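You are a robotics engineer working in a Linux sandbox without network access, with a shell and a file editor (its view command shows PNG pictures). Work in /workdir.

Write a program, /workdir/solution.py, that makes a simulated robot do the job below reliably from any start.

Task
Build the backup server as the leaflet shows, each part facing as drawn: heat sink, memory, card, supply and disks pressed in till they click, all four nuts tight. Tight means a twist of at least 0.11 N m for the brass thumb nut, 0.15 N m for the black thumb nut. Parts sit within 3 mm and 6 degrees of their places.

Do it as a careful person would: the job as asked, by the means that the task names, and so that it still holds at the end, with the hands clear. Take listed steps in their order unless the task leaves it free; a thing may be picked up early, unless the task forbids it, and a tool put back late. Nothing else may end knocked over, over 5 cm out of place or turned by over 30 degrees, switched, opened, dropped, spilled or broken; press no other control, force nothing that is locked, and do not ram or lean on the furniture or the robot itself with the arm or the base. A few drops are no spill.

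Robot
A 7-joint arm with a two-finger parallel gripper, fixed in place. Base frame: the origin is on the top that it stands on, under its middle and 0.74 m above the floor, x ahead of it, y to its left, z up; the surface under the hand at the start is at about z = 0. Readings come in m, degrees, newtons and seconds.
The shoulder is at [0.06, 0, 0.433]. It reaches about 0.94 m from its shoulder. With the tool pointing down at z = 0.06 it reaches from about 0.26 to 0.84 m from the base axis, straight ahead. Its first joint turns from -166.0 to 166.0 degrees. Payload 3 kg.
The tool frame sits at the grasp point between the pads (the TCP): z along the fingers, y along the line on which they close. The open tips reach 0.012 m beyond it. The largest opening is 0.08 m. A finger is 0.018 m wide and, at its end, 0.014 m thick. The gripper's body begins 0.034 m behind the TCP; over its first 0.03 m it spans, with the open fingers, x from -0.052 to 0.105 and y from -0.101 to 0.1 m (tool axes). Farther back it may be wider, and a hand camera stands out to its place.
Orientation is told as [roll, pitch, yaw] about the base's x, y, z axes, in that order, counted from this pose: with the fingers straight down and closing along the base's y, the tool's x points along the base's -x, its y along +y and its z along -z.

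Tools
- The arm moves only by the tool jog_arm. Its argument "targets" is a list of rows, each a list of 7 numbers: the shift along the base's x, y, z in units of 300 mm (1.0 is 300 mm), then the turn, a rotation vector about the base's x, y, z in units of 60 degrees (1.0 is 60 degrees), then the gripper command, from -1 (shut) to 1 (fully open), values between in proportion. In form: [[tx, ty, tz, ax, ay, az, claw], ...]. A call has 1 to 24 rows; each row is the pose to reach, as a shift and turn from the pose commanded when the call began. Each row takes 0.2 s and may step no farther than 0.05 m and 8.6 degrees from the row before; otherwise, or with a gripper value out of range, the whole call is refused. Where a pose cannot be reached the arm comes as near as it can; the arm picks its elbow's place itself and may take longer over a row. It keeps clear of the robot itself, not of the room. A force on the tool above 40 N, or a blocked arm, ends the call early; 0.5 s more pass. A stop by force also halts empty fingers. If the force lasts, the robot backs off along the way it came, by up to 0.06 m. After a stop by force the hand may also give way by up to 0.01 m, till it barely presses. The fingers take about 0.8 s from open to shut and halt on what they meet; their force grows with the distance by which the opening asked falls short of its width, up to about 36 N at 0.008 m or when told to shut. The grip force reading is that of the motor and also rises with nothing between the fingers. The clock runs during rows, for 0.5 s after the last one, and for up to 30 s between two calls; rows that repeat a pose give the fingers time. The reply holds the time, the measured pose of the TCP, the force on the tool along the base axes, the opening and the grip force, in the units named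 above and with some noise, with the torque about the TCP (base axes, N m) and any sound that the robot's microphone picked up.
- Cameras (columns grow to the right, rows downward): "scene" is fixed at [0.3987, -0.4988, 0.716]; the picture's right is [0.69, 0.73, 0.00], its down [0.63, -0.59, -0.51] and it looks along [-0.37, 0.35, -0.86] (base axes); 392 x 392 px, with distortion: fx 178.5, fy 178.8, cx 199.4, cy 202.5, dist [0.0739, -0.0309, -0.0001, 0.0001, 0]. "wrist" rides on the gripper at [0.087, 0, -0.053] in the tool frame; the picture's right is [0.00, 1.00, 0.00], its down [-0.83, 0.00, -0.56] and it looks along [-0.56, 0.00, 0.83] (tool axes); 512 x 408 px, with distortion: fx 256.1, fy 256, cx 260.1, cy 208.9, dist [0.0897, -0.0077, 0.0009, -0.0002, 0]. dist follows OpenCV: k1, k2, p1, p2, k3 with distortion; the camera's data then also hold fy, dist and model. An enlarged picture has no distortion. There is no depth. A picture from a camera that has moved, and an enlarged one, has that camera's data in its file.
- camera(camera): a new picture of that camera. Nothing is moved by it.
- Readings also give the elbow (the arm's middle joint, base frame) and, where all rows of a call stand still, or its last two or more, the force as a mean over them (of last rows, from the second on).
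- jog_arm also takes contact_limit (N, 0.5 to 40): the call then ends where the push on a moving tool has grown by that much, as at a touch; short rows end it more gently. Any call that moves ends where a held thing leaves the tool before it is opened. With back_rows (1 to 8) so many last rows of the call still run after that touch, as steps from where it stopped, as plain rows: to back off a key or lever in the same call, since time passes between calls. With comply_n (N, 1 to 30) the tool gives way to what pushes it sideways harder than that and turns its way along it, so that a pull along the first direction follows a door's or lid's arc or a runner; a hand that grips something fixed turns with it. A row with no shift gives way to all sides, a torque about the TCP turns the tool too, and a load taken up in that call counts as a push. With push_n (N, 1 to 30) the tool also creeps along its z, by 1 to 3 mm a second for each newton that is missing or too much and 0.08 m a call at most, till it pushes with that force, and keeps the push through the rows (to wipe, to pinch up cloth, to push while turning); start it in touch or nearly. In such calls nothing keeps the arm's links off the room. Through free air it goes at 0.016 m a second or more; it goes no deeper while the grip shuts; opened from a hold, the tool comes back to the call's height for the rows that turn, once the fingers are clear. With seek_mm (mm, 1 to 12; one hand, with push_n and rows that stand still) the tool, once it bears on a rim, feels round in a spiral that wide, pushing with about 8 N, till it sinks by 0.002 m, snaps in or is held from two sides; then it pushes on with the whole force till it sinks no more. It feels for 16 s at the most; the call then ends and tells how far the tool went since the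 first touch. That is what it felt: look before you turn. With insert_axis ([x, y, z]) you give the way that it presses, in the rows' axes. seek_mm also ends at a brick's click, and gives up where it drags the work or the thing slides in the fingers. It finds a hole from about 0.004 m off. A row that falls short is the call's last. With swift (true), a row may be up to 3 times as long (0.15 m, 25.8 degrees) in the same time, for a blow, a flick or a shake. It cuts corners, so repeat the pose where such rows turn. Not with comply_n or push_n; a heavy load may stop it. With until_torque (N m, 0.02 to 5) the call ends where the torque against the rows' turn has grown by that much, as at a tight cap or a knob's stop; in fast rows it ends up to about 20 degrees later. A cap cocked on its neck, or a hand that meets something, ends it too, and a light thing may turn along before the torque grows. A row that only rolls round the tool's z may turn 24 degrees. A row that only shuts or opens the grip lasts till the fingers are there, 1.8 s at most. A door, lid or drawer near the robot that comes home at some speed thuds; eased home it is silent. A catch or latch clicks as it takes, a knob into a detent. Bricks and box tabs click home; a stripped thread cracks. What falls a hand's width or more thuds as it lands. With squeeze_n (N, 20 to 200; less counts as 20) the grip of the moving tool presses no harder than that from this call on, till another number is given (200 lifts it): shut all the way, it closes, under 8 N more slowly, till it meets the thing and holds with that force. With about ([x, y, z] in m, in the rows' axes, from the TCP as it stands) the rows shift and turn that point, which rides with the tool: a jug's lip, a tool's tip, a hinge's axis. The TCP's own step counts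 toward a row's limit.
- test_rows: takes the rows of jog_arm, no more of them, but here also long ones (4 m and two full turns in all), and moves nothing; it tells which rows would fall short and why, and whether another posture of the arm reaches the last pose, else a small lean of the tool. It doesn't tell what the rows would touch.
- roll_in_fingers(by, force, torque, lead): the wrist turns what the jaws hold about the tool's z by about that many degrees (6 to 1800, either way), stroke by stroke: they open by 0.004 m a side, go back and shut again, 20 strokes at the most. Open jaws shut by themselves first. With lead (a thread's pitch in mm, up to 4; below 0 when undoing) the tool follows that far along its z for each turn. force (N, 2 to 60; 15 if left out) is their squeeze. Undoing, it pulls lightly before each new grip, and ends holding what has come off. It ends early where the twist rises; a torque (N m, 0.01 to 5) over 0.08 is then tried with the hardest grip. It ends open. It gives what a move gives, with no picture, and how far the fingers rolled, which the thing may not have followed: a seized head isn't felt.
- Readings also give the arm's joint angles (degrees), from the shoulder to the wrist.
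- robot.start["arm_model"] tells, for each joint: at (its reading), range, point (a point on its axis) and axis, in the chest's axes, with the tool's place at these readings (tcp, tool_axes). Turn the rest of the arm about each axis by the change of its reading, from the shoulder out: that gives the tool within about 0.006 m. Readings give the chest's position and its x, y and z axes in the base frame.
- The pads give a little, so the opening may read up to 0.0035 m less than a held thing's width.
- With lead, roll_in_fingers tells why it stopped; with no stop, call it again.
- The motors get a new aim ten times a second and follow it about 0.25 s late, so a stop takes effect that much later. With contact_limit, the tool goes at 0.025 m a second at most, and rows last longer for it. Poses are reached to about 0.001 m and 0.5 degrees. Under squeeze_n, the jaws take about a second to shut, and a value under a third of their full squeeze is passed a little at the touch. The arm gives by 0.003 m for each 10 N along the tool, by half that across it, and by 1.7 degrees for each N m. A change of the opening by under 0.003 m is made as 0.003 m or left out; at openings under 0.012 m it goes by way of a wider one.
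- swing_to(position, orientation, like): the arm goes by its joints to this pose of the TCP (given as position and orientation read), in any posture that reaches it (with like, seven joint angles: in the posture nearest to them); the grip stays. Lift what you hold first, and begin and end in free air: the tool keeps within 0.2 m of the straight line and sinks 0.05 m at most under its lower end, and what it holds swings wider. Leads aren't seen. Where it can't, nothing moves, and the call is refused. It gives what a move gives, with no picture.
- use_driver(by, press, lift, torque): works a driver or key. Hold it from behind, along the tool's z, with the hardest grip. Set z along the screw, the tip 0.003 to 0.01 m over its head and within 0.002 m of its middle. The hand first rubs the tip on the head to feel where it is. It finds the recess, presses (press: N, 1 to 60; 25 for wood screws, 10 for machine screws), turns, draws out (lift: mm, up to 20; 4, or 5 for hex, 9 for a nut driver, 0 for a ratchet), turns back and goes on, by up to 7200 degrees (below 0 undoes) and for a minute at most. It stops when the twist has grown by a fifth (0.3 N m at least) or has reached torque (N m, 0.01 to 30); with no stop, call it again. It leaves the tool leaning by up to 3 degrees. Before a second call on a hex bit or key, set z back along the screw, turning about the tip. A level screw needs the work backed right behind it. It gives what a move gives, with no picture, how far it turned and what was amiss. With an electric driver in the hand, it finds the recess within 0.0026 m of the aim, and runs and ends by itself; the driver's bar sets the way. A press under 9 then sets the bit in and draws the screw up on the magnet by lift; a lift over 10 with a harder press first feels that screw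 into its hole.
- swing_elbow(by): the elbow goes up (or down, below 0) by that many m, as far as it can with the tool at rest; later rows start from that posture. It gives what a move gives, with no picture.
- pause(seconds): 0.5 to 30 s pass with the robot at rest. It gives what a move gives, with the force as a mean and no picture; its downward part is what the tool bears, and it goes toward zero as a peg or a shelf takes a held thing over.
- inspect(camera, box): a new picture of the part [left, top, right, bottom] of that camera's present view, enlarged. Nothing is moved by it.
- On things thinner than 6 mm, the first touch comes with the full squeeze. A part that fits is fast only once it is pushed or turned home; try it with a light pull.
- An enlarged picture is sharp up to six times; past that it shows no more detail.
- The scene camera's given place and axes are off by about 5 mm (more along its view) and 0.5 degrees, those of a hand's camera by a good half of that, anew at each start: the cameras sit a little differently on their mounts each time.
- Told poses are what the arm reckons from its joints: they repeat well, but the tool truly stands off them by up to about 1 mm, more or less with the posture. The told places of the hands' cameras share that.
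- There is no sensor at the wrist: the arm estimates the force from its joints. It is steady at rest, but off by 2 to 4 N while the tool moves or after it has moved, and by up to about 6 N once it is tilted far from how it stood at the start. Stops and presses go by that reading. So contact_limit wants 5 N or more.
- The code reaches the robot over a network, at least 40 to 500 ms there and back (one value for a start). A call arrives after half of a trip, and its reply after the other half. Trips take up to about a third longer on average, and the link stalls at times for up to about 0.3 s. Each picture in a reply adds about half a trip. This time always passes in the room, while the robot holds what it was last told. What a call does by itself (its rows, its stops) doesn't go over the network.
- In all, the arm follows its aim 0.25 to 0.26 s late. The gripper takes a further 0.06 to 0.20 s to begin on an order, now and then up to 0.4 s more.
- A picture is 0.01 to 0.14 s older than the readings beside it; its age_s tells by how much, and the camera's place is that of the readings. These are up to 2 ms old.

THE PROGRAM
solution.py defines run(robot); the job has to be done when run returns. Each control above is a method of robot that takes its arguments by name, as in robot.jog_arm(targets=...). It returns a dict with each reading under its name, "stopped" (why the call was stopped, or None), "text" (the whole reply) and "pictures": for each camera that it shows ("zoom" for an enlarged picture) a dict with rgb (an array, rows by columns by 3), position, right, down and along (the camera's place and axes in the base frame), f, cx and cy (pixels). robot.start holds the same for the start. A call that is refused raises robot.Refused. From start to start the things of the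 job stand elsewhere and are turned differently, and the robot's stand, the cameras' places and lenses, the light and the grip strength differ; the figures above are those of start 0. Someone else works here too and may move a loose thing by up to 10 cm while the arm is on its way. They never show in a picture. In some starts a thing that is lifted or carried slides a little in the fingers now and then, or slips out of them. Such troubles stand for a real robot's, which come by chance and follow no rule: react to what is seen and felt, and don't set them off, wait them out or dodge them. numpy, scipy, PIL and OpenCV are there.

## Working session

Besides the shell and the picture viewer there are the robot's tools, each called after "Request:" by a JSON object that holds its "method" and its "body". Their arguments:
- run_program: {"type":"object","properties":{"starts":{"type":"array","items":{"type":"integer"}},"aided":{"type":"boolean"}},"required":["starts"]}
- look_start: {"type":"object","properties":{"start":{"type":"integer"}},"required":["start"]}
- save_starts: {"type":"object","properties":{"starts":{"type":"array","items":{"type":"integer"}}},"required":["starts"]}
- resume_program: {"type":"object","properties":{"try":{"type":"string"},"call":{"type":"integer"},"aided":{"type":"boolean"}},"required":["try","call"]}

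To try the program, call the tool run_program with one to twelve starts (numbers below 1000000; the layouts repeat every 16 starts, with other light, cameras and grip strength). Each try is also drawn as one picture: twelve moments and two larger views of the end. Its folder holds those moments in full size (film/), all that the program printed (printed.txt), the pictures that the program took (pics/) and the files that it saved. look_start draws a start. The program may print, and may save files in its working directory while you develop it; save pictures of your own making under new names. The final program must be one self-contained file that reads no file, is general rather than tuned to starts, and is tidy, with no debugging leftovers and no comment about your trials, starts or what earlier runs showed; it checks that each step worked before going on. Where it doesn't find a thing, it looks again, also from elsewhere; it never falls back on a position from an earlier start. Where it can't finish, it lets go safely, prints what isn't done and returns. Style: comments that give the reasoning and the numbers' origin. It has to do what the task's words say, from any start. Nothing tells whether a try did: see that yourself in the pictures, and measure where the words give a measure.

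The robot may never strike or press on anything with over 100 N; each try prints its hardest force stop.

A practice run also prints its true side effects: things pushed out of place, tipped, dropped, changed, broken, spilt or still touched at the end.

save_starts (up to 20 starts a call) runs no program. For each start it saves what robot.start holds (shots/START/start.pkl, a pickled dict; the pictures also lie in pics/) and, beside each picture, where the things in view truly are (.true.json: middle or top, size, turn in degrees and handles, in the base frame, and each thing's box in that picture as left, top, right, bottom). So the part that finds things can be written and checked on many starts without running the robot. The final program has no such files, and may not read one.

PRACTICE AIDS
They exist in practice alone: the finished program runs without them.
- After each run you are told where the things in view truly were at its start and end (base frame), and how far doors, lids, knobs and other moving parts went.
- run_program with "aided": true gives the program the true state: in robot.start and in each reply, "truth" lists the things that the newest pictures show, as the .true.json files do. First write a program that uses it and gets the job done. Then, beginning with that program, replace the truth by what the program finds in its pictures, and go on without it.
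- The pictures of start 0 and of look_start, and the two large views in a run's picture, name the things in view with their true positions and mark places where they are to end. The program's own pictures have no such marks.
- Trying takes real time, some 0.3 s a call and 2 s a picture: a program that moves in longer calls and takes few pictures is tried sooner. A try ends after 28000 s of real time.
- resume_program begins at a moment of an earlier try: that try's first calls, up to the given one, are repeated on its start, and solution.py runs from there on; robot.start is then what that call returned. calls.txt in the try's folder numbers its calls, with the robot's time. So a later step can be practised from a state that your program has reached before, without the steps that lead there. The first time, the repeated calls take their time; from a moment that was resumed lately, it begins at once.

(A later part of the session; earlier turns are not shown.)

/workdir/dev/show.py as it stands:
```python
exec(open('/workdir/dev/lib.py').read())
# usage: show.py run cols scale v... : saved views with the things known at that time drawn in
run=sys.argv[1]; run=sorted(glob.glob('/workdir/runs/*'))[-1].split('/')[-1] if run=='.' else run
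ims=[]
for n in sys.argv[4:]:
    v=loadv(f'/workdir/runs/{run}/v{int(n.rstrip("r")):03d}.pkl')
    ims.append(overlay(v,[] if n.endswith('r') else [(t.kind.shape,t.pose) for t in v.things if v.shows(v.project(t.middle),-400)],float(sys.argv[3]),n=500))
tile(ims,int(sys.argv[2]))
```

```bash
cd /workdir; cat src/40_parts.py; ls runs | tail -14; cat dev/st.sh; cat dev/where.py | head -30
```

```text
# ---------------------------------------------------------------------------------------------------------------------
# The kit. Sizes are measured from close pictures, to about 0.1 mm. Each part's origin is the middle of its underside,
# and its axes are those of the chassis when it faces as the leaflet draws it: x towards the disks, y to the supply.
# ---------------------------------------------------------------------------------------------------------------------

FLOOR, STANDOFF, BOARD_TOP, SHOULDER_OF_POST = 8, 15, 3, 108.7
BOARD_PLACE = (-82, -35)
HOLES = ((-53, -50), (53, 44))  # in the board; the studs stand under them
STUD_TOP, POST_TOP = 30, 131
SOCKET, CHIPSET, CARD_SLOT, MEMORY_SLOTS = (32, -30), (-17, -9), (-52, -4), ((-16, 28), (-16, 51))
SUPPLY_PLACE, FAN_PLACES, POSTS = (-85, 73), ((12, -50), (12, 50)), ((76, -90), (76, 90))
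BAYS = [(100, 26 * (i - 2.5)) for i in range(6)]
DISK_ORDER = ("blue", "orange", "blue", "blue", "orange", "blue")


def pockets(places, length, width, z, colour):
    """Solids and lines of pockets. Their rims are flat for 1.65 mm and then slope inwards, to lead a part in."""
    return ([block(about(x, length), about(y, width), z, colour) for x, y in places],
            [frame(about(x, length - 3.3), about(y, width - 3.3), z[1]) for x, y in places])


def assembled(*groups):
    return Shape(*([item for group in groups for item in group[i]] for i in range(2)))


def chassis_shape():
    x, y = (-155, 155), (-110.6, 108)
    walls = [block(span, y, (0, 22), "steel") for span in ((-155, -152.3), (152.3, 155))]
    walls += [block(x, span, (0, 22), "steel") for span in ((-110.6, -107.9), (105.3, 108))]
    solids, lines = walls + [block(x, y, (0, FLOOR))], [frame((-152.3, 152.3), (-107.9, 105.3), FLOOR)]
    for hole in itertools.product(*zip(*HOLES)):
        place = np.add(BOARD_PLACE, hole)
        solids.append(rod(*place, 11.2, (FLOOR, STANDOFF), "brass"))
        if hole in HOLES:
            solids.append(rod(*place, 4.9, (STANDOFF, STUD_TOP - 1.6), "steel"))
    for place in POSTS:
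        solids += [rod(*place, 10.4, (FLOOR, SHOULDER_OF_POST)),
                   rod(*place, 6, (SHOULDER_OF_POST, POST_TOP - 1.7), "steel")]
        top = ring((*place, SHOULDER_OF_POST), 12.1, sides=6, phase=30)
        lines += [top, np.stack([top[:, 0], top[:, 0] * [1, 1, 0] + FLOOR * MM * Z], 1)]
    return assembled((solids, lines), pockets([SUPPLY_PLACE], 117.3, 51.3, (FLOOR, 22), "steel"),
                     pockets(FAN_PLACES, 22.2, 57.2, (FLOOR, 32), "black"),
                     pockets(BAYS, 79, 21.1, (FLOOR, 63), "dark"))


def board_shape():
    x, y = SOCKET
    solids = [block(130, 125, (0, BOARD_TOP), "green"),
              block(about(CHIPSET[0], 22), about(CHIPSET[1], 22), (BOARD_TOP, 23), "black"),
              block(about(x, 13.6), about(y, 13.6), (BOARD_TOP, 3.2), "dark"),
              block(about(x, 35.4), about(y, 35.4), (BOARD_TOP, 3.1), "brass")]
    for a in SIDES:
        solids += [block(about(x + a * 19.8, 1.8), about(y, 41.4), (BOARD_TOP, 6), "pale"),
                   block(about(x, 41.4), about(y + a * 19.8, 1.8), (BOARD_TOP, 6), "pale")]
        for b in SIDES:  # the corner brackets that take the heat sink
            solids += [block(about(x + a * 25.8, 1.6), about(y + b * 21.1, 11), (BOARD_TOP, 15), "black"),
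                       block(about(x + a * 21.1, 11), about(y + b * 25.8, 1.6), (BOARD_TOP, 15), "black")]
    return assembled((solids, [ring((*hole, BOARD_TOP), 6.8) for hole in HOLES]),
                     pockets([CARD_SLOT], 10.55, 51.25, (BOARD_TOP, 10), "pale"),
                     pockets(MEMORY_SLOTS, 75.2, 10.55, (BOARD_TOP, 10), "blue"))


def disk_shape(colour):
    label = [loop(np.array([[-29.5, -5.9, 13.3], [29.5, -5.9, 13.3], [29.5, -5.9, 86.7], [-29.5, -5.9, 86.7]]) * MM)]
    return Shape([block(69.7, 11.8, (0, 94.8), "steel"), block(69.7, 11.8, (94.8, 100), colour),
                  block((3.2, 32.6), 9.6, (100, 119.6), colour), block(71, 13, (0, 20))], label)


def nut_shape(head, neck, neck_height, bore, colour):
    top = neck_height + 10
    return Shape([rod(0, 0, head, (neck_height, top), colour), rod(0, 0, neck, (0, neck_height), colour)],
                 [ring((0, 0, z), bore) for z in (0, top)])


RESTS = {"upright": np.eye(3), "on +x": rot(1, 90), "on -x": rot(1, -90), "on +y": rot(0, -90), "on -y": rot(0, 90),
         "upside down": rot(1, 180)}


class Kind:
    """A sort of part: its looks, its bulk, the turn after which it is the same again, and how many the kit has."""

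    def __init__(self, name, colour, shape, hull, period, count=1):
        self.name, self.colour, self.shape, self.hull = name, colour, shape, Boxes.of(hull)
        self.period, self.count = period, count
        # Nuts are round, and they come lying any way up.
        self.rests = ["upright", "on +x", "upside down"] if period == 0 else list(RESTS)
        self.usual_rests = self.rests if period == 0 else ["upright"]

    def rest_at(self, pose):
        """The way of resting that a pose comes nearest to."""
        return max(RESTS, key=lambda rest: RESTS[rest][2] @ pose.R[2])

    def colour_in(self, rest):
        """The most telling colour: the supply's label and the processor's lid may be out of sight."""
        hidden = self is SUPPLY and rest != "upright" or self is PROCESSOR and rest == "upside down"
        return self.shape.colours[0] if hidden else self.colour


def span(place, length, width, low, high):
    return *about(place[0], length), *about(place[1], width), low, high


MIDDLE = (0, 0)
CHASSIS = Kind("chassis", "dark", chassis_shape(),
               [(-155, 155, -111, 108, 0, FLOOR), (-155, -152, -111, 108, 0, 22), (152, 155, -111, 108, 0, 22),
                (-155, 155, -111, -108, 0, 22), (-155, 155, 105, 108, 0, 22), (60.5, 139.5, -76, 76, 0, 63),
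                span(SUPPLY_PLACE, 117, 51, 0, 22)] + [span(p, 22, 57, 0, 32) for p in FAN_PLACES]
               + [span(p, 11, 11, 0, SHOULDER_OF_POST) for p in POSTS] + [span(p, 6, 6, 0, POST_TOP) for p in POSTS]
               + [span(np.add(BOARD_PLACE, h), 5, 5, 0, STUD_TOP) for h in HOLES], 360)
BOARD = Kind("mainboard", "green", board_shape(),
             [span(MIDDLE, 130, 125, 0, BOARD_TOP), span(CHIPSET, 22, 22, 0, 23), span(CARD_SLOT, 10.5, 51, 0, 10),
              span(SOCKET, 41, 41, 0, BOARD_TOP)] + [span(p, 75, 10.5, 0, 10) for p in MEMORY_SLOTS]
             + [span(np.add(SOCKET, (a * 21, b * 21)), 11, 11, 0, 15) for a in SIDES for b in SIDES], 360)
BRASS_NUT = Kind("brass thumb nut", "brass", nut_shape(19, 12.8, 12.1, 5.5, "brass"), [span(MIDDLE, 17.5, 17.5, 12, 22), span(MIDDLE, 12.8, 12.8, 0, 12)], 0, 2)
PROCESSOR = Kind("processor", "tin", Shape([block(33.8, 33.8, (0, 1.5), "green"), block(32.3, 32.3, (1.5, 6), "tin")]),
                 [span(MIDDLE, 34, 34, 0, 6)], 90)
HEAT_SINK = Kind("heat sink", "copper", Shape([block(45.8, 45.7, (0, 5.5), "copper")]
                                    + [block(46, about(4.04 * (i - 5.5), 1.75), (5.5, 32), "copper") for i in range(12)]),
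                 [span(MIDDLE, 46, 46, 0, 32)], 180)
MEMORY = Kind("memory module", "green", Shape([block(68, 1.6, (0, 30), "green"), block(69, 4, (0, 7))]
                                     + [block(about(16 * (i - 1.5), 12), 3.7, (11, 27.1), "black") for i in range(4)]),
              [span(MIDDLE, 68, 3.7, 0, 30)], 180, 2)
CARD = Kind("card", "red", Shape([block(1.65, 44, (0, 46.1), "red"), block(13.8, (-21.8, -3.1), (28.3, 43.9), "steel"),
                           block(3.7, (0, 16.1), (14.2, 31.1), "black"), block(4, 45, (0, 7))]),
            [span(MIDDLE, 3.7, 44, 0, 46), (-7, 7, -22, -3, 28, 44)], 360)
SUPPLY = Kind("power supply", "yellow", Shape([block(109.2, 43.3, (0, 39.8), "black"),
                                     block((-49.7, 5.7), 32.2, (39.8, 39.9), "yellow")]),
              [span(MIDDLE, 110, 44, 0, 40)], 360)
FAN = Kind("fan", "grey", Shape([block(15.1, 50, (0, 50.1), "grey"), block(16, 51, (0, 9))], [ring((x, 0, 25.1), 45.8, 0) for x in (-7.5, 7.5)]),
           [span(MIDDLE, 15, 50, 0, 50)], 180, 2)
DISKS = {colour: Kind(colour + " disk", colour, disk_shape(colour), [span(MIDDLE, 70, 12, 0, 100), (3, 33, -5, 5, 100, 120)],
                      360, DISK_ORDER.count(colour)) for colour in ("orange", "blue")}
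BAR = Kind("clamp bar", "yellow", Shape([block(16, 202.2, (0, 9.6), "yellow")], [ring((0, y, 9.6), 7.7) for y in (-90, 90)]),
           [span(MIDDLE, 16, 202, 0, 10)], 180)
BLACK_NUT = Kind("black thumb nut", "graphite", nut_shape(24, 14, 8.1, 6.6, "graphite"), [span(MIDDLE, 22, 22, 8, 18), span(MIDDLE, 14, 14, 0, 8)], 0, 2)


def fixture(length, width, z, is_pocket=False):
    """A mat, or a stand or pocket on one."""
    solids, rim = pockets([MIDDLE], length, width, z, "mat")
    return Kind("fixture", "mat", Shape(solids, rim * is_pocket), [span(MIDDLE, length, width, *z)], 180)


# What keeps a part upright on its mat, in the part's frame.
HOLDERS = {PROCESSOR: fixture(24, 24, (-8, 0)), MEMORY: fixture(76, 11.5, (0, 8), True),
           CARD: fixture(11.5, 52, (0, 8), True), FAN: fixture(23, 58.3, (0, 10), True),
           **dict.fromkeys(DISKS.values(), fixture(78.3, 20.3, (0, 22), True))}
# The leaflet is an A3 sheet that leans back at 60 degrees, 8 mm up from where its plane meets the table.
LEAFLET_SLOPE = Pose(R=rot(0, 60)) @ at(0, 8, 0)
LEAFLET_FRAMES = [frame(420, (0, 297), 0), frame(402, (8, 94), 0), frame(402, (95, 182), 0), frame((-122, -41), (8, 182), 0)]
LEAFLET = Kind("leaflet", "pale", Shape([block(420, (4, 5), (0, 1))], [LEAFLET_SLOPE @ f for f in LEAFLET_FRAMES]), [], 360)
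LEAFLET.hull = Boxes.join([Boxes.of([(-212, 212, 0, 299, -150, 0)]).placed(LEAFLET_SLOPE), Boxes.of([(-212, 212, 3, 160, 0, 8)])])
LEAFLET_SHEET = Shape([block(420, (0, 297), (-2, 0))])
LEAFLET_GROUND = Boxes.of([(-212, 212, 0, 400, 0, 8)])  # covered by it, or out of reach behind it
# Large things come first, so that small ones are not mistaken for details of them.
KINDS = [BOARD, SUPPLY, BAR, *DISKS.values(), HEAT_SINK, CARD, MEMORY, FAN, PROCESSOR, BRASS_NUT, BLACK_NUT]


039_start30
039_start31
040_start33
040_start34
040_start36
040_start37
040_start38
040_start39
040_start40
040_start41
040_start42
040_start43
040_start45
040_start46
#!/bin/bash
# usage: st.sh run step [width] : the log of one step
cd /workdir; awk -v s="$2" '$1=="STEP"{p=($2==s)} p' runs/$1/log.txt | grep -vE "^swing|^    " | sed -E 's/(examine \[[^]]*\]) ([a-z ]+) \[[^]]*\]/\1 \2/; s/ +/ /g' | cut -c1-${3:-120}
exec(open('/workdir/dev/lib.py').read())
# usage: where.py run first last : things whose true place differs from all known ones, in these views
run=sys.argv[1]; seen={}
for i in range(int(sys.argv[2]),int(sys.argv[3])+1):
    r=pickle.load(open(f'/workdir/runs/{run}/v{i:03d}.pkl','rb'))
    for t in r['truth'] or []:
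        if t['name'] not in NAMES or t['name']=='server chassis': continue
        if not any(norm(Pose(p,R)@BYNAME[n].shape.middle-t['centre'])<0.009 for n,p,R in r['things']):
            seen.setdefault((t['name'],tuple(t['centre']),t['yaw'],t['tilt'],tuple(t['foot_top_z'])),[]).append(i)
for k,v in seen.items(): print(*k,v[:12])
```

```bash
cd /workdir; cat runs/040_start40/printed.txt | cut -c1-200 | head -40; echo ------; dev/st.sh 040_start40 5 150 | head -150
```

```text
memory module: the part slipped out of the fingers
memory module: the memory module has turned in the fingers
memory module: the memory module had to be moved to get a grip on it
memory module: the part slipped out of the fingers
memory module: the fingers did not close on the memory module
memory module: the fingers did not close on the memory module
memory module: the memory module has turned in the fingers
memory module: the memory module had to be moved to get a grip on it
memory module: the memory module had to be moved to get a grip on it
memory module: the memory module has turned in the fingers
memory module: the memory module had to be moved to get a grip on it
memory module: the memory module had to be moved to get a grip on it
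memory module: the memory module had to be moved to get a grip on it
memory module: the memory module had to be moved to get a grip on it
memory module: the memory module does not come free
memory module: the memory module is not seen in the fingers
Stopped: gave up on the memory module
Not done: memory module, card, power supply, fan, fan, blue disk, orange disk, blue disk, blue disk, orange disk, blue disk, clamp bar, black thumb nut, black thumb nut
------
STEP 5 memory module
choose memory module 5.90 cost 0.00 width 68.00 lean 0 yaw -44 4
 examine ['v086'] memory module [570.31 -9.83 8.26] 45 0.00
pick memory module off plan [1.56 0.69 0.24] [0. 0. 0.12]
 gripped 67.30 [ 0.28 -0.06 -0.06]
 load v087 0.18 [ 0.81 0.22 -1.18] [-0.46 0.22 -0.04]
 slid 0.57 [ 0.77 0.21 -5.9 ] [ 0.03 0.28 -0.1 ]
 slid 0.57 [ 0.78 0.2 -5.88] [-0.05 0.3 -0.14]
 slid 0.58 [ 0.78 0.23 -5.95] [ 0.21 0.27 -0.1 ]
 slid 0.58 [ 0.78 0.21 -5.95] [ 0.19 0.28 -0.12]
 slid 0.59 [ 0.79 0.26 -5.84] [-0.06 0.29 -0.16]
 depth -0.07 0.86
 base v088 0.75 0.75 [-0.07 0.64 -0.09] [-0.16 -0.03 -0.06]
 lowered [-0.4 0.24 7.96] [-0.1 -1. 2.1]
 pushed 12 [-0.06 0.38 5.36] [-1.21 -0.11 8.82] 
 pushed 20 [-0.26 0.18 3.36] [-2.67 0.25 17.53] 
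 pushed 28 [ 0.42 -0.4 -0.54] [-2.48 -0.26 24. ] heard: snap
 seated v089 0.69 [0.16 0.34 0.22] [1.31 1.3 0.07]
== checkpoint 5 566 cpu 215.52 t 1181.10 MB 368
```

```bash
cd /workdir; cat runs/040_start45/printed.txt | cut -c1-200 | head -40; echo ------; dev/st.sh 040_start45 7 150 | head -120
```

```text
brass thumb nut: the brass thumb nut has turned in the fingers
card: the part slipped out of the fingers
card: no grip suits the card
card: no grip suits the card
Stopped: the card is not to be found
Not done: card, power supply, fan, fan, blue disk, orange disk, blue disk, blue disk, orange disk, blue disk, clamp bar, black thumb nut, black thumb nut
------
STEP 7 card
choose card 5.98 cost 0.00 width 13.80 lean 0 yaw -180 4
 examine ['v101'] card [240.88 252.02 8.15] -91 0.00
pick card off plan [ 0.58 -0.4 0.27] [-0.01 0.01 0.19]
 gripped 13.50 [-0.08 0.09 0.45]
TROUBLE 793 the part slipped out of the fingers
 edges 47 37934
 edges 51 38481
 edges 17 8986
 edges 22 6920
 check power supply 0.88 [ 136. -248. 28.]
 check blue disk 0.72 [ 386. -224. 68.]
 check blue disk 0.79 [ 340. -225. 68.]
 check fan 0.91 [ 224. -205. 33.]
 check black thumb nut 0.90 [ 44. -353. 9.]
 edges 115 74443
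 hunch v134 card 0.66 [118. 140. 10.] 79 79
unfold [ 88.83 191.27 231.65] [103.73 290.16 271.65]
unfold [145.05 171.78 195.4 ] [189.42 261.4 235.4 ]
 edges 0 0
 examine ['v142', 'v143'] card [113.35 119.41 3.65] 90 77.50
 closer v142 2 0.08 0.08 [118. 140. 10.] 79 79
 hunch v134 card 0.49 [140. 137. 9.] -118 78
 edges 29 6584
 examine ['v144', 'v145'] card [112.66 118.77 0.87] 86 77.60
 closer v144 2 0.62 0.62 [116. 141. 6.] 86 78
 examine ['v144', 'v145'] card [137.3 114.32 5.59] -96 83.50
 closer v144 2 0.28 0.28 [141. 137. 8.] -101 84
 examine ['v144', 'v145'] card [137.52 115.13 -0.18] -96 76.50
 closer v144 2 0.28 0.28 [140. 137. 9.] -118 78
TROUBLE 976 no grip suits the card
unfold [143.28 172.96 191.67] [186.67 263.06 231.67]
 edges 0 0
 examine ['v146', 'v147'] card [113.19 119.01 2.03] -80 76.70
 closer v146 2 0.08 0.08 [116. 141. 6.] 86 78
unfold [ 84.74 195.57 231.14] [ 97.29 294.78 271.14]
 check fan 0.91 [ 224. -205. 33.]
 check black thumb nut 0.93 [ 202. -382. 17.]
 edges 60 40187
 edges 14 7854
 edges 64 48362
 edges 30 13850
 check power supply 0.88 [ 136. -248. 28.]
 check blue disk 0.70 [ 386. -224. 68.]
 check blue disk 0.79 [ 340. -225. 68.]
 check fan 0.91 [ 224. -205. 33.]
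 check black thumb nut 0.89 [ 44. -353. 9.]
 edges 104 75108
 hunch v180 card 0.49 [140. 137. 9.] -117 79
 edges 28 7164
 examine ['v188', 'v189'] card [112.84 118.76 1.2 ] 86 77.30
 closer v188 2 0.63 0.58 [116. 141. 6.] 86 77
 examine ['v188', 'v189'] card [ 93.91 143.18 9.05] -76 94.40
 closer v188 2 0.39 0.36 [117. 140. 7.] -77 94
 examine ['v188', 'v189'] card [135.22 115.4 0.61] -98 76.70
 closer v188 2 0.32 0.32 [140. 137. 9.] -117 79
TROUBLE 1185 no grip suits the card
unfold [143.44 172.92 192.09] [186.89 262.98 232.09]
 edges 0 0
 examine ['v190', 'v191'] card [113.02 118.75 1.28] -83 76.40
 closer v190 2 0.08 0.07 [116. 141. 6.] 86 77
unfold [ 84.91 195.57 231.14] [ 97.54 294.76 271.14]
 check fan 0.93 [ 224. -205. 33.]
 check black thumb nut 0.90 [ 202. -382. 17.]
 edges 67 56572
 edges 18 10732
 edges 59 45139
 edges 22 10088
 check power supply 0.88 [ 136. -248. 28.]
 check blue disk 0.71 [ 386. -224. 68.]
 check blue disk 0.78 [ 340. -225. 68.]
 check fan 0.92 [ 224. -205. 33.]
 check black thumb nut 0.91 [ 44. -353. 9.]
 edges 111 70745
 edges 16 8938
 edges 41 13741
 edges 99 47616
 check power supply 0.80 [ 136. -248. 28.]
 check clamp bar 0.77 [ 275. -418. 13.]
 check fan 0.78 [ 262. -312. 33.]
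 check fan 0.87 [ 224. -205. 33.]
 check black thumb nut 0.86 [ 44. -353. 9.]
 check black thumb nut 0.78 [ 202. -382. 17.]
 edges 44 6345
 check power supply 0.84 [ 136. -248. 28.]
 check clamp bar 0.87 [ 275. -418. 13.]
 check orange disk 0.75 [ 294. -225. 68.]
 check orange disk 0.74 [ 340. -330. 68.]
 check blue disk 0.72 [ 294. -330. 68.]
 check blue disk 0.82 [ 386. -329. 68.]
 check blue disk 0.82 [ 386. -224. 68.]
 check blue disk 0.83 [ 340. -225. 68.]
 check fan 0.86 [ 262. -312. 33.]
 check fan 0.80 [ 224. -205. 33.]
 check black thumb nut 0.83 [ 44. -353. 9.]
 check black thumb nut 0.83 [ 202. -382. 17.]
 edges 76 57917
 check power supply 0.82 [ 136. -248. 28.]
 check clamp bar 0.87 [ 275. -418. 13.]
 check orange disk 0.79 [ 294. -225. 68.]
 check orange disk 0.78 [ 340. -330. 68.]
 check blue disk 0.75 [ 294. -330. 68.]
 check blue disk 0.77 [ 386. -329. 68.]
 check blue disk 0.80 [ 340. -225. 68.]
 check fan 0.79 [ 262. -312. 33.]
 check fan 0.72 [ 224. -205. 33.]
 check black thumb nut 0.77 [ 44. -353. 9.]
 check black thumb nut 0.84 [ 202. -382. 17.]
 edges 113 59373
 check power supply 0.82 [ 136. -248. 28.]
 check clamp bar 0.90 [ 275. -418. 13.]
 check orange disk 0.68 [ 294. -225. 68.]
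 check orange disk 0.73 [ 340. -330. 68.]
 check blue disk 0.67 [ 294. -330. 68.]
 check blue disk 0.75 [ 386. -329. 68.]
 check blue disk 0.77 [ 386. -224. 68.]
 check blue disk 0.73 [ 340. -225. 68.]
 check fan 0.82 [ 262. -312. 33.]
 check fan 0.75 [ 224. -205. 33.]
 check black thumb nut 0.81 [ 202. -382. 17.]
```

```bash
cd /workdir; grep -n -i -E "force|stop" runs/040_start45/calls.txt | head -40 | cut -c1-220; sed -n 785,797p runs/040_start45/calls.txt | cut -c1-260; python3 dev/show.py 040_start45 3 0.8 144 145 101; ls runs/040_start45 | grep -v -E '^v[0-9]' | head -40
```

```text
785 1525.2 s jog_arm
786 1526.3 s jog_arm
787 1528.1 s jog_arm
788 1529.4 s jog_arm
789 1531.3 s jog_arm
790 1531.7 s test_rows
791 1533.3 s jog_arm
792 1533.7 s test_rows
793 1535.4 s jog_arm
794 1536.5 s jog_arm
795 1537.6 s jog_arm
796 1538.0 s test_rows
797 1539.9 s jog_arm
calls.txt
cp_0.txt
cp_1.txt
cp_2.txt
cp_3.txt
cp_4.txt
cp_5.txt
cp_6.txt
cp_s.txt
film
film.png
log.txt
pics
printed.txt
solution.py
trace.txt
```

```bash
cd /workdir; cat src/20_arm.py
```

```text
# ---------------------------------------------------------------------------------------------------------------------
# The arm: kinematics, clearance and motion
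# ---------------------------------------------------------------------------------------------------------------------

# Link offsets and joint ranges as robot.start["arm_model"] gives them, reduced to the all-zero posture.
SHOULDER = np.array([0.06, 0, 0.433])
UPPER_ARM = np.array([0.0825, 0, 0.316])
FOREARM = np.array([-0.0825, 0, 0.384])
WRIST_TO_TCP = np.array([-0.088, 0, 0.207])
JOINT_RANGE = np.array([[-164, 164], [-99, 99], [-164, 164], [6, 174], [-164, 164], [-33, 179], [-209, 119]], float)
DOWN = np.diag([-1.0, 1, -1])  # the tool's axes at orientation [0, 0, 0]
FULL_OPENING = 0.08
OUT_OF_REACH = "out of reach"
TOUCH = 7  # N; the force reading wanders by up to 4 N while the arm moves

# Outlines, from the data sheet and pictures of the robot. Tool frame: palm (two steps), box on its back, camera,
# camera strut and flange; then the handle and the cable plug.
HAND = Boxes.of([(-21, 21, -102, 102, -55, -34), (-29, 29, -103, 103, -100, -55), (-53, -20, -19, 19, -73, -34),
                 (74, 111, -15, 15, -80, -46), (25, 80, -6, 6, -97, -65), (-45, 45, -45, 45, -160, -100)])
FITTINGS = Boxes.of([(0, 75, -80, 0, -138, -102), (-35, 0, 0, 112, -118, -78)])
WRIST = Boxes.of([(-135, 50, -60, 60, -55, 55)])  # in the frame after joint 6
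FOREARM_BULK = Boxes.of([(-55, 55, -60, 130, -200, 55), (-60, 60, -60, 60, -400, -200)])  # in the frame after joint 5
# The mounting plate overhangs the table; on it stand the foot and the column, here as balls (x, y, z, radius).
# The sizes include the berth that the arm itself gives them, as test_rows tells it.
PLATE = Boxes.of([(-300, 145, -130, 215, 64, 101)])
COLUMN = np.r_[[(45, 62, 163, 46), (66, 27, 166, 72), (71, 6, 165, 87), (66, 19, 127, 72), (66, 8, 185, 81)],
               np.linspace((60, 0, 240, 68), (60, 0, 500, 78), 11)] * MM
# A mast stands on the plate behind the column, and the arm does not keep clear of it by itself.
MAST = Boxes.of([(-205, -135, 135, 205, 100, 1000)])
# With the elbow folded, the wrist comes close to the shoulder's housing. Balls after joint 1, joint 5 and joint 6:
HOUSING = np.array([(0, y, 0, 56) for y in (-74, -37, 0, 37, 74)] + [(0, 0, -z, 57) for z in range(40, 201, 40)]) * MM
FOREARM_BALLS = np.array([(0, 85, 0, 46), (0, 45, 0, 48), (0, 85, -60, 40), (0, 75, -120, 35), (0, 30, -200, 55)]) * MM
WRIST_BALLS = np.array([(0, 0, 0, 52), (-44, 0, 0, 48), (-88, 0, -40, 46), (-88, 0, 0, 46), (-88, 0, 60, 45)]) * MM
LINK_MARGIN = 0.016  # the arm stops when these come about this close
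SWING_MARGIN = 0.028  # swing_to keeps this much farther off them than jog_arm does


def fingers(opening):
    """Pad and two steps of the slanted shank of each finger, in the tool frame."""
    half = opening / MM / 2
    steps = [(9, 0, 14, -9, 12), (9.5, 6, 22, -22, -9), (10.5, 14, 27, -34, -22)]
    return Boxes.of([(-x, x, side * (half + y0), side * (half + y1), z0, z1)
                     for side in (1, -1) for x, y0, y1, z0, z1 in steps])


def tool_turn(yaw, lean=0):
    """Tool axes for a yaw, leaning about the closing line; a positive lean raises the camera."""
    return rot(2, yaw) @ rot(1, lean) @ DOWN


def forward(q):
    """TCP, tool axes, wrist centre and the axes after joints 5 and 6, for an array of postures."""
    upper = rot(2, q[..., 0]) @ rot(1, q[..., 1]) @ rot(2, q[..., 2])
    fore = upper @ rot(1, q[..., 3])
    wrist = SHOULDER + upper @ UPPER_ARM + fore @ FOREARM
    fifth = fore @ rot(2, q[..., 4])
    sixth = fifth @ rot(1, q[..., 5])
    return wrist + sixth @ WRIST_TO_TCP, sixth @ rot(2, q[..., 6]), wrist, fifth, sixth


def postures(pose, step=3.0):
    """All postures that reach a pose: joint 7 is swept, the rest follows in closed form."""
    q7 = np.arange(*JOINT_RANGE[6], step)
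    sixth = pose.R @ rot(2, -q7)
    to_shoulder = SHOULDER - pose.t + sixth @ WRIST_TO_TCP
    a, b = norm(UPPER_ARM), norm(FOREARM)
    found = []
    with np.errstate(invalid="ignore"):
        q4 = np.degrees(np.arccos((norm(to_shoulder) ** 2 - a * a - b * b) / (2 * a * b))
                        + math.atan2(UPPER_ARM[0], UPPER_ARM[2]) - math.atan2(FOREARM[0], FOREARM[2]))
        from_fore = -(FOREARM + rot(1, -q4) @ UPPER_ARM)
        from_sixth = np.einsum("nji,nj->ni", sixth, to_shoulder)
        spread = np.arccos(from_fore[:, 2] / np.hypot(from_sixth[:, 0], from_sixth[:, 2]))
        for wrist_side in (1, -1):
            q6 = wrap(np.degrees(wrist_side * spread - np.arctan2(from_sixth[:, 0], from_sixth[:, 2])))
            v = np.einsum("nij,nj->ni", rot(1, q6), from_sixth)
            q5 = wrap(np.degrees(np.arctan2(from_fore[:, 1], from_fore[:, 0]) - np.arctan2(v[:, 1], v[:, 0])))
            upper = sixth @ rot(1, -q6) @ rot(2, -q5) @ rot(1, -q4)
            for s in (1, -1):
                q1, q2, q3 = np.degrees([np.arctan2(s * upper[:, 1, 2], s * upper[:, 0, 2]),
                                         s * np.arccos(np.clip(upper[:, 2, 2], -1, 1)),
                                         np.arctan2(s * upper[:, 2, 1], -s * upper[:, 2, 0])])
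                found.append(np.stack([q1, q2, q3, q4, q5, q6, q7], 1))
        found = np.concatenate(found)
        return found[joint_room(found) > 0.5]


def joint_room(q):
    return np.minimum(q - JOINT_RANGE[:, 0], JOINT_RANGE[:, 1] - q).min(-1)


def body_gaps(boxes, origins, turns):
    """Distance of tool-frame boxes from the robot's own plate, mast and column."""
    gaps = boxes.gaps(origins, turns, Boxes.join([PLATE, MAST]))
    local = np.einsum("nji,nkj->nki", turns, COLUMN[:, :3] - origins[:, None])
    local = np.einsum("mji,nkmj->nkmi", boxes.axes, local[:, :, None] - boxes.centres, optimize=True)
    return np.minimum(gaps, (norm(np.maximum(abs(local) - boxes.halves, 0)) - COLUMN[:, 3:]).min((1, 2)))


def shoulder_gaps(q):
    """Distance of the forearm and the wrist from the shoulder's housing, for an array of postures."""
    _, _, wrist, fifth, sixth = forward(q)
    balls = np.concatenate([fifth @ FOREARM_BALLS[:, :3].T, sixth @ WRIST_BALLS[:, :3].T], 2) + (wrist - SHOULDER)[..., None]
    apart = norm((rot(2, -q[:, 0]) @ balls).transpose(0, 2, 1)[:, :, None] - HOUSING[:, :3])
    return (apart - np.r_[FOREARM_BALLS, WRIST_BALLS][:, 3:] - HOUSING[:, 3]).min((1, 2))


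def mast_gaps(q):
    return FOREARM_BULK.gaps(*forward(q)[2:4], MAST)


def leeway(q):
    """How far (degrees) postures are from the joints' ends, or from the shoulder's housing at 3 mm a degree."""
    return np.minimum(joint_room(q), (shoulder_gaps(q) - LINK_MARGIN) / 0.003) if len(q) else np.zeros(0)


def stack(poses):
    return np.array([p.t for p in poses]), np.array([p.R for p in poses])


def line(first, last, spacing=0.01):
    count = 2 + int(max(norm(last.t - first.t) / spacing, norm(turn_between(first.R, last.R)) / 7))
    return [first.towards(last, share) for share in np.linspace(0, 1, count)]


class Clearance:
    """How much room the arm has among given obstacles, with a given opening and load (tool frame)."""

    def __init__(self, obstacles, opening, load=None):
        self.obstacles, self.opening = obstacles, opening
        self.hand = Boxes.join([HAND, fingers(opening)] + ([] if load is None else [load]))
        self.moving = Boxes.join([self.hand, FITTINGS])

    def gaps(self, origins, turns):
        """For each pose of the tool, its distance from the things and from the robot's own body."""
        return self.moving.gaps(origins, turns, self.obstacles), body_gaps(self.hand, origins, turns)

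    def to_things(self, poses):
        return self.moving.gaps(*stack(poses), self.obstacles).min()

    def to_body(self, poses):
        return body_gaps(self.hand, *stack(poses)).min()

    def are_open(self, things, body):
        """Whether a swing can begin or end at such distances."""
        return (things > 0.028) & (body > SWING_MARGIN + 0.004)

    def of_links(self, q):
        _, _, wrist, fifth, sixth = forward(q)
        return np.minimum.reduce([WRIST.gaps(wrist, sixth, self.obstacles), body_gaps(WRIST, wrist, sixth) + 0.01,
                                  FOREARM_BULK.gaps(wrist, fifth, self.obstacles), shoulder_gaps(q) - LINK_MARGIN])

    def allows(self, q, berth=0.012):
        return (self.of_links(q) > berth) & (mast_gaps(q) > 0)

    def of_postures(self, q):
        things, body = self.gaps(*forward(q)[:2])
        return np.minimum.reduce([things, self.of_links(q), 4 * (body - SWING_MARGIN) + 0.01])

    def joint_room(self, poses):
        """How far (degrees) the joints stay from their ends along these poses, in the best posture that is clear."""
        choices, room = posture_choices(poses, np.zeros(7))
        return room[self.allows(choices)].max(initial=0) if len(choices) else 0

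    def ways_out(self, poses):
        """Ways from the first pose to open air, shortest first: straight up, then level, outwards or sideways."""
        tool = poses[0]
        headings = rot(2, [0, 45, -45, 90, -90]) @ unit((tool.t - SHOULDER) * [1, 1, 0])
        shifts = np.arange(0, 0.23, 0.01)[:, None, None, None] * Z + headings[:, None] * np.arange(0, 0.12, 0.01)[:, None]
        origins = tool.t + shifts.reshape(-1, 3)
        things, body = np.reshape(self.gaps(origins, np.tile(tool.R, (len(origins), 1, 1))), (2, *shifts.shape[:3]))
        clear = ((np.minimum.accumulate(body[:, :1, :1]) > min(body[0, 0, 0], 0) - 0.002) & self.are_open(things, body)
                 & (np.minimum.accumulate(things, 2) > 0.011) & (np.minimum.accumulate(body, 2) > 0))
        shifts = sorted(shifts[clear], key=lambda shift: shift[2] + 1.3 * norm(shift[:2]) - 0.2 * shift @ headings[0])
        while shifts:
            way = [tool.shifted(shifts[0] * Z), tool.shifted(shifts[0])]
            if self.joint_room(way[::-1] + poses) > 2:
                yield way
            shifts = [shift for shift in shifts if norm(shift - shifts[0]) > 0.018]

    def ways_off(self, tool):
        """The ends of straight ways outwards from the robot's foot that draw away from things, longest first."""
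        outwards = unit((tool.t - SHOULDER) * [1, 1, 0])
        for reach, turn, lift in itertools.product((0.1, 0.06, 0.03), (0, 35, -35, 70, -70), (0.04, 0, 0.08, 0.13)):
            way = line(tool, tool.shifted(reach * rot(2, turn) @ outwards + lift * Z), 0.005)
            things = self.gaps(*stack(way))[0]
            if (things > np.minimum(things[0] + 0.3 * norm(stack(way)[0] - tool.t), 0.008) - 0.003).all():
                yield way[-1]


def posture_choices(poses, near):
    """Postures for the first pose, best first, from which the following poses can be reached in the same manner."""
    start = postures(poses[0])
    room = leeway(start)
    for pose in poses[1:]:
        later = postures(pose)
        if not len(start) or not len(later):
            return start[:0], room[:0]
        # Joints 1 and 3 trade off freely while the upper arm is upright, so the wrist and elbow tell the manner.
        change = abs(start[:, None, 3:] - later[None, :, 3:]).max(2)
        change = np.maximum(change, abs(start[:, None, :3] - later[None, :, :3]).max(2) / 3)
        room = np.minimum(room, np.where(change < 35, leeway(later)[None] - change / 20, -1).max(1))
    cost = (-12 * np.minimum(room, 12) + 0.25 * abs(start - near).max(1) + 2 * np.maximum(abs(start[:, 1]) - 50, 0)
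            + 0.3 * abs(start[:, 2]))
    order = np.argsort(cost)
    order = order[room[order] > 0]
    return start[order], room[order]


def joint_line(first, last, spacing=2.5):
    return np.linspace(first, last, 2 + int(abs(last - first).max() / spacing))


def plan_path(start, goal, clearance, random):
    """Corner postures of a clear path in joint space, or None. Low paths with a wide berth are tried first."""
    ends = np.array([start, goal])
    end_tcp, end_turns = forward(ends)[:2]
    end_gaps = clearance.of_postures(ends)
    if end_gaps.min() < 0.002:
        return None
    least_down = min(0.7, -end_turns[:, 2, 2].max() - 0.1)  # the tool stays within 45 degrees of pointing down
    least_to_mast = min(0, mast_gaps(ends).min() - 0.002)

    def clear(q, berth):
        tcp, turns = forward(q)[:2]
        if tcp[:, 2].max() > end_tcp[:, 2].max() + headroom or mast_gaps(q).min() < least_to_mast:
            return False
        # An end may itself lie closer to something; the berth asked for grows with the distance from it.
        wanted = np.clip((end_gaps - 0.002 + 0.15 * norm(tcp[:, None] - end_tcp)).min(1), 0.002, berth)
        return (-turns[:, 2, 2]).min() > least_down and (clearance.of_postures(q) >= wanted).all()

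    def free(a, b, berth):
        q = joint_line(a, b)
        return clear(q[::4], berth) and clear(q, berth)

    def sample():
        q = start + (goal - start) * random.uniform(-0.1, 1.1)
        q += random.normal(0, 1, 7) * [15, 12, 15, 10, 20, 15, 25] * random.uniform(0.3, 2) - [0, 8, 0, 4, 0, 0, 0]
        return np.clip(q, JOINT_RANGE[:, 0] + 3, JOINT_RANGE[:, 1] - 3)

    for berth, headroom, rounds in ((0.03, 0.1, 120), (0.02, 0.14, 200), (0.018, 0.3, 200), (0.010, 1, 400)):
        if free(start, goal, berth):
            return [goal]
        trees = [[start]], [[goal]]  # each entry is the path from that end to a node
        for _ in range(rounds):
            q = sample()
            if not clear(q[None], berth):
                continue
            links = []
            for tree in trees:
                nearest = sorted(tree, key=lambda path: norm(path[-1] - q) + 10 * len(path))[:2]
                links.append(next((path for path in nearest if free(path[-1], q, berth)), None))
                if links[-1]:
                    tree.append(links[-1] + [q])
            if all(links):
                path, corners = links[0] + [q] + links[1][::-1], []
                while len(path) > 1:
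                    skip = next(i for i in range(len(path) - 1, 0, -1) if i == 1 or free(path[0], path[i], berth))
                    path = path[skip:]
                    corners.append(path[0])
                return corners
    return None


def routes(first, last):
    """Ways for the tool round the robot from one pose to another: ever higher and wider, and turning either way."""
    offsets = [pose.t - SHOULDER for pose in (first, last)]
    bearings, radii = np.array([(math.degrees(math.atan2(v[1], v[0])), norm(v[:2])) for v in offsets]).T
    short = wrap(Pose(R=last.R @ first.R.T).yaw)
    for lift, bulge in sorted(itertools.product((0, 0.03, 0.07, 0.12), (0, 0.04, 0.09)), key=sum):
        level = max(first.t[2], last.t[2]) + lift
        for turn in (short, short - math.copysign(360, short)):
            lean = turn_between(first.R, rot(2, -turn) @ last.R)
            yield turn, [Pose(SHOULDER * X + level * Z + rot(2, np.interp(s, (0, 1), bearings)) @ X
                              * (np.interp(s, (0, 1), radii) + bulge * math.sin(math.pi * s)),
                              rot(2, s * turn) @ turn_by(s * lean) @ first.R) for s in np.linspace(0, 1, 9)] + [last]


def through(corners, spacing):
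    """Poses along the straight lines between corners, less the first."""
    return [pose for a, b in zip(corners, corners[1:]) for pose in line(a, b, spacing)[1:]]


class Arm:
    """The robot's controls, with the commanded pose kept track of."""

    def __init__(self, robot):
        self.robot = robot
        self.random = np.random.default_rng(0)
        self.opening = FULL_OPENING  # as commanded
        self.heard = ""
        self.has_lost_load = False
        self.note(robot.start)
        self.aim = self.pose

    def note(self, reply):
        self.reply = reply
        self.pose = Pose(reply["position"], Rotation.from_euler("xyz", reply["orientation"], degrees=True).as_matrix() @ DOWN)
        self.q = np.array(reply["joint angles"])
        self.width = reply["width"]
        self.force = np.array(reply.get("mean force", reply["ft_force"]))
        self.heard += "".join(re.findall("heard:.*", reply["text"]))
        if "left the tool" in (reply.get("stopped") or ""):
            self.aim, self.has_lost_load = self.pose, True
            raise Trouble("the part slipped out of the fingers")
        return reply

    @property
    def has_clicked(self):
        """A catch takes with a snap and comes undone with a pop."""
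        return self.heard.rfind("snap") > self.heard.rfind("pop")

    def rows(self, poses, openings=None):
        return [[*map(float, (p.t - self.aim.t) / 0.3), *map(float, turn_between(self.aim.R, p.R) / 60),
                 float(2 * opening / FULL_OPENING - 1)] for p, opening in zip(poses, openings or itertools.repeat(self.opening))]

    def run_rows(self, poses, openings=None, **options):
        """One jog_arm call through these poses; returns why it stopped early, or None."""
        reply = self.robot.jog_arm(targets=self.rows(poses, openings), **options)
        self.opening = openings[-1] if openings else self.opening
        self.note(reply)
        stopped = reply["stopped"] or (OUT_OF_REACH if OUT_OF_REACH in reply["text"] else None)
        self.aim = self.pose if stopped or "push_n" in options else poses[-1]
        return stopped

    def follow(self, corners, step=0.02, **options):
        """Goes along straight lines; returns why it stopped early, or None."""
        poses = through([self.aim] + list(corners), step) + [corners[-1]]
        for first in range(0, len(poses), 24):
            stopped = self.run_rows(poses[first:first + 24], **options)
            if stopped:
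                return stopped
        return None

    def shift(self, by, **options):
        return self.follow([self.aim.shifted(by)], **options)

    def go(self, *corners, step=0.02):
        """Moves through free air, where any stop is trouble."""
        stopped = self.follow(corners, step)
        if stopped:
            raise Hindered("the arm stopped on its way: " + stopped)

    def settle(self, goal, point=0 * Z):
        """Goes to a nearby pose, with a point of the tool's frame right on its place.

        The joints stick and slip, so the arm stops up to 1 mm off its aim; but its readings tell by how much.
        """
        aim = goal
        for gain in (0.7, 0.5, 0.5, 0.4, 0.4, 0.4):
            self.go(aim, step=0.008)
            miss = goal @ point - self.pose @ point
            LOG("    settle", miss / MM, turn_between(self.pose.R, goal.R))
            if norm(miss[:2]) < 0.55 * MM and abs(miss[2]) < 1 * MM:
                break
            aim = aim.shifted(gain * miss)

    def can_follow(self, corners):
        return "fall short" not in self.robot.test_rows(targets=self.rows(corners))["text"]

    def can_reach(self, pose, opening):
        """Whether, by the arm's own reckoning, some posture reaches this pose clear of the robot itself."""
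        text = self.robot.test_rows(targets=self.rows([pose], [opening]))["text"]
        return "fall short" not in text or "another posture" in text

    def set_opening(self, opening):
        self.opening = opening
        # Letting go of a part that has latched can jolt the arm into a stop, which also halts the fingers.
        if self.run_rows([self.aim] * 2) and opening:
            self.run_rows([self.aim] * 2)

    def swing(self, goal_q):
        """Follows the straight line in joint space, in stretches short enough for swing_to to take them directly."""
        q, stretch = joint_line(self.q, goal_q)[1:], 12
        while len(q):
            end = q[:stretch][-1]
            tcp, turn = forward(end)[:2]
            orientation = Rotation.from_matrix(turn @ DOWN).as_euler("xyz", degrees=True)
            try:
                reply = self.note(self.robot.swing_to(position=tcp.tolist(), orientation=orientation.tolist(), like=end.tolist()))
            except self.robot.Refused:
                if stretch == 1:
                    return False
                stretch //= 2
                continue
            self.aim = self.pose if reply["stopped"] else Pose(tcp, turn)
            if reply["stopped"]:
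                raise Hindered("the arm stopped on its way: " + reply["stopped"])
            q = q[stretch:]
        return True

    def is_well_placed(self, poses, clearance):
        """Whether the present posture, carried on through these poses, keeps the links off things and off each other."""
        q = self.q[None]
        for options in map(postures, poses):
            if not len(options):
                return False
            q = options[np.argmin(abs(options - q) @ [0.3, 0.3, 0.3, 0.3, 1, 0.3, 1])][None]
            if shoulder_gaps(q)[0] < min(0.04, shoulder_gaps(options).max() - 0.015):
                return False
        return clearance.allows(q, 0.008)[0] and joint_room(self.q) > 0.5

    def unfold(self, clearance):
        """Close to its foot the folded arm may be unable to rise or to turn, so it reaches out. Returns if it did."""
        ends = clearance.ways_off(self.aim) if norm((self.aim.t - SHOULDER)[:2]) < 0.36 else ()
        end = next((end for end in ends if self.can_follow([end])), None)
        LOG("unfold", self.aim.t / MM, end and end.t / MM)
        return end is not None and not self.follow([end], 0.005, contact_limit=2 * TOUCH)

    def rise(self, clearance):
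        """Gets the hand into open air, or at least up as far as it goes."""
        for attempt in range(4):
            if clearance.are_open(*clearance.gaps(*stack([self.aim])))[0]:
                return
            for way in itertools.islice(clearance.ways_out([self.aim]), 15):
                if self.can_follow(way) and not self.follow(way):
                    return
            if not attempt:
                self.shift(0.04 * Z, step=0.01)
            elif not self.unfold(clearance):
                return

    def travel(self, poses, clearance):
        """Goes to the first pose through free air, in a posture that can go on through the others, if it can."""
        return self.cross_over(poses, clearance) or self.unfold(clearance) and self.cross_over(poses, clearance)

    def cross_over(self, poses, clearance):
        self.rise(clearance)
        berth = np.clip(clearance.to_things([self.aim, poses[0]]) - 0.002, 0.003, 0.025)
        failed = []
        for turn, route in routes(self.aim, poses[0]):
            way = through([self.aim] + route, 0.02)
            if failed.count(turn) < 3 and clearance.to_things(way) > berth and clearance.to_body(way) > 0.008:
                if self.can_follow(route + poses[1:]):
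                    stopped = self.follow(route, 0.04)
                    if stopped not in (None, OUT_OF_REACH):
                        raise Hindered("the arm stopped on its way: " + stopped)
                    if not stopped and self.is_well_placed(poses, clearance) and self.can_follow(poses):
                        return True
                    break
                failed.append(turn)
        # The arm does not get there in its present manner, so it changes its posture on the way.
        LOG("swing", self.q.round(), len(failed))
        choices = posture_choices(poses, self.q)[0]
        if len(choices):
            choices = choices[clearance.allows(choices)]
        for _ in range(4):
            if not len(choices):
                break
            goal = choices[0]
            choices = choices[abs(choices - goal)[:, 4:].max(1) > 12]
            corners = plan_path(self.q, goal, clearance, self.random)
            if corners and all(self.swing(corner) for corner in corners) and self.can_follow(poses):
                return True
        return False
```

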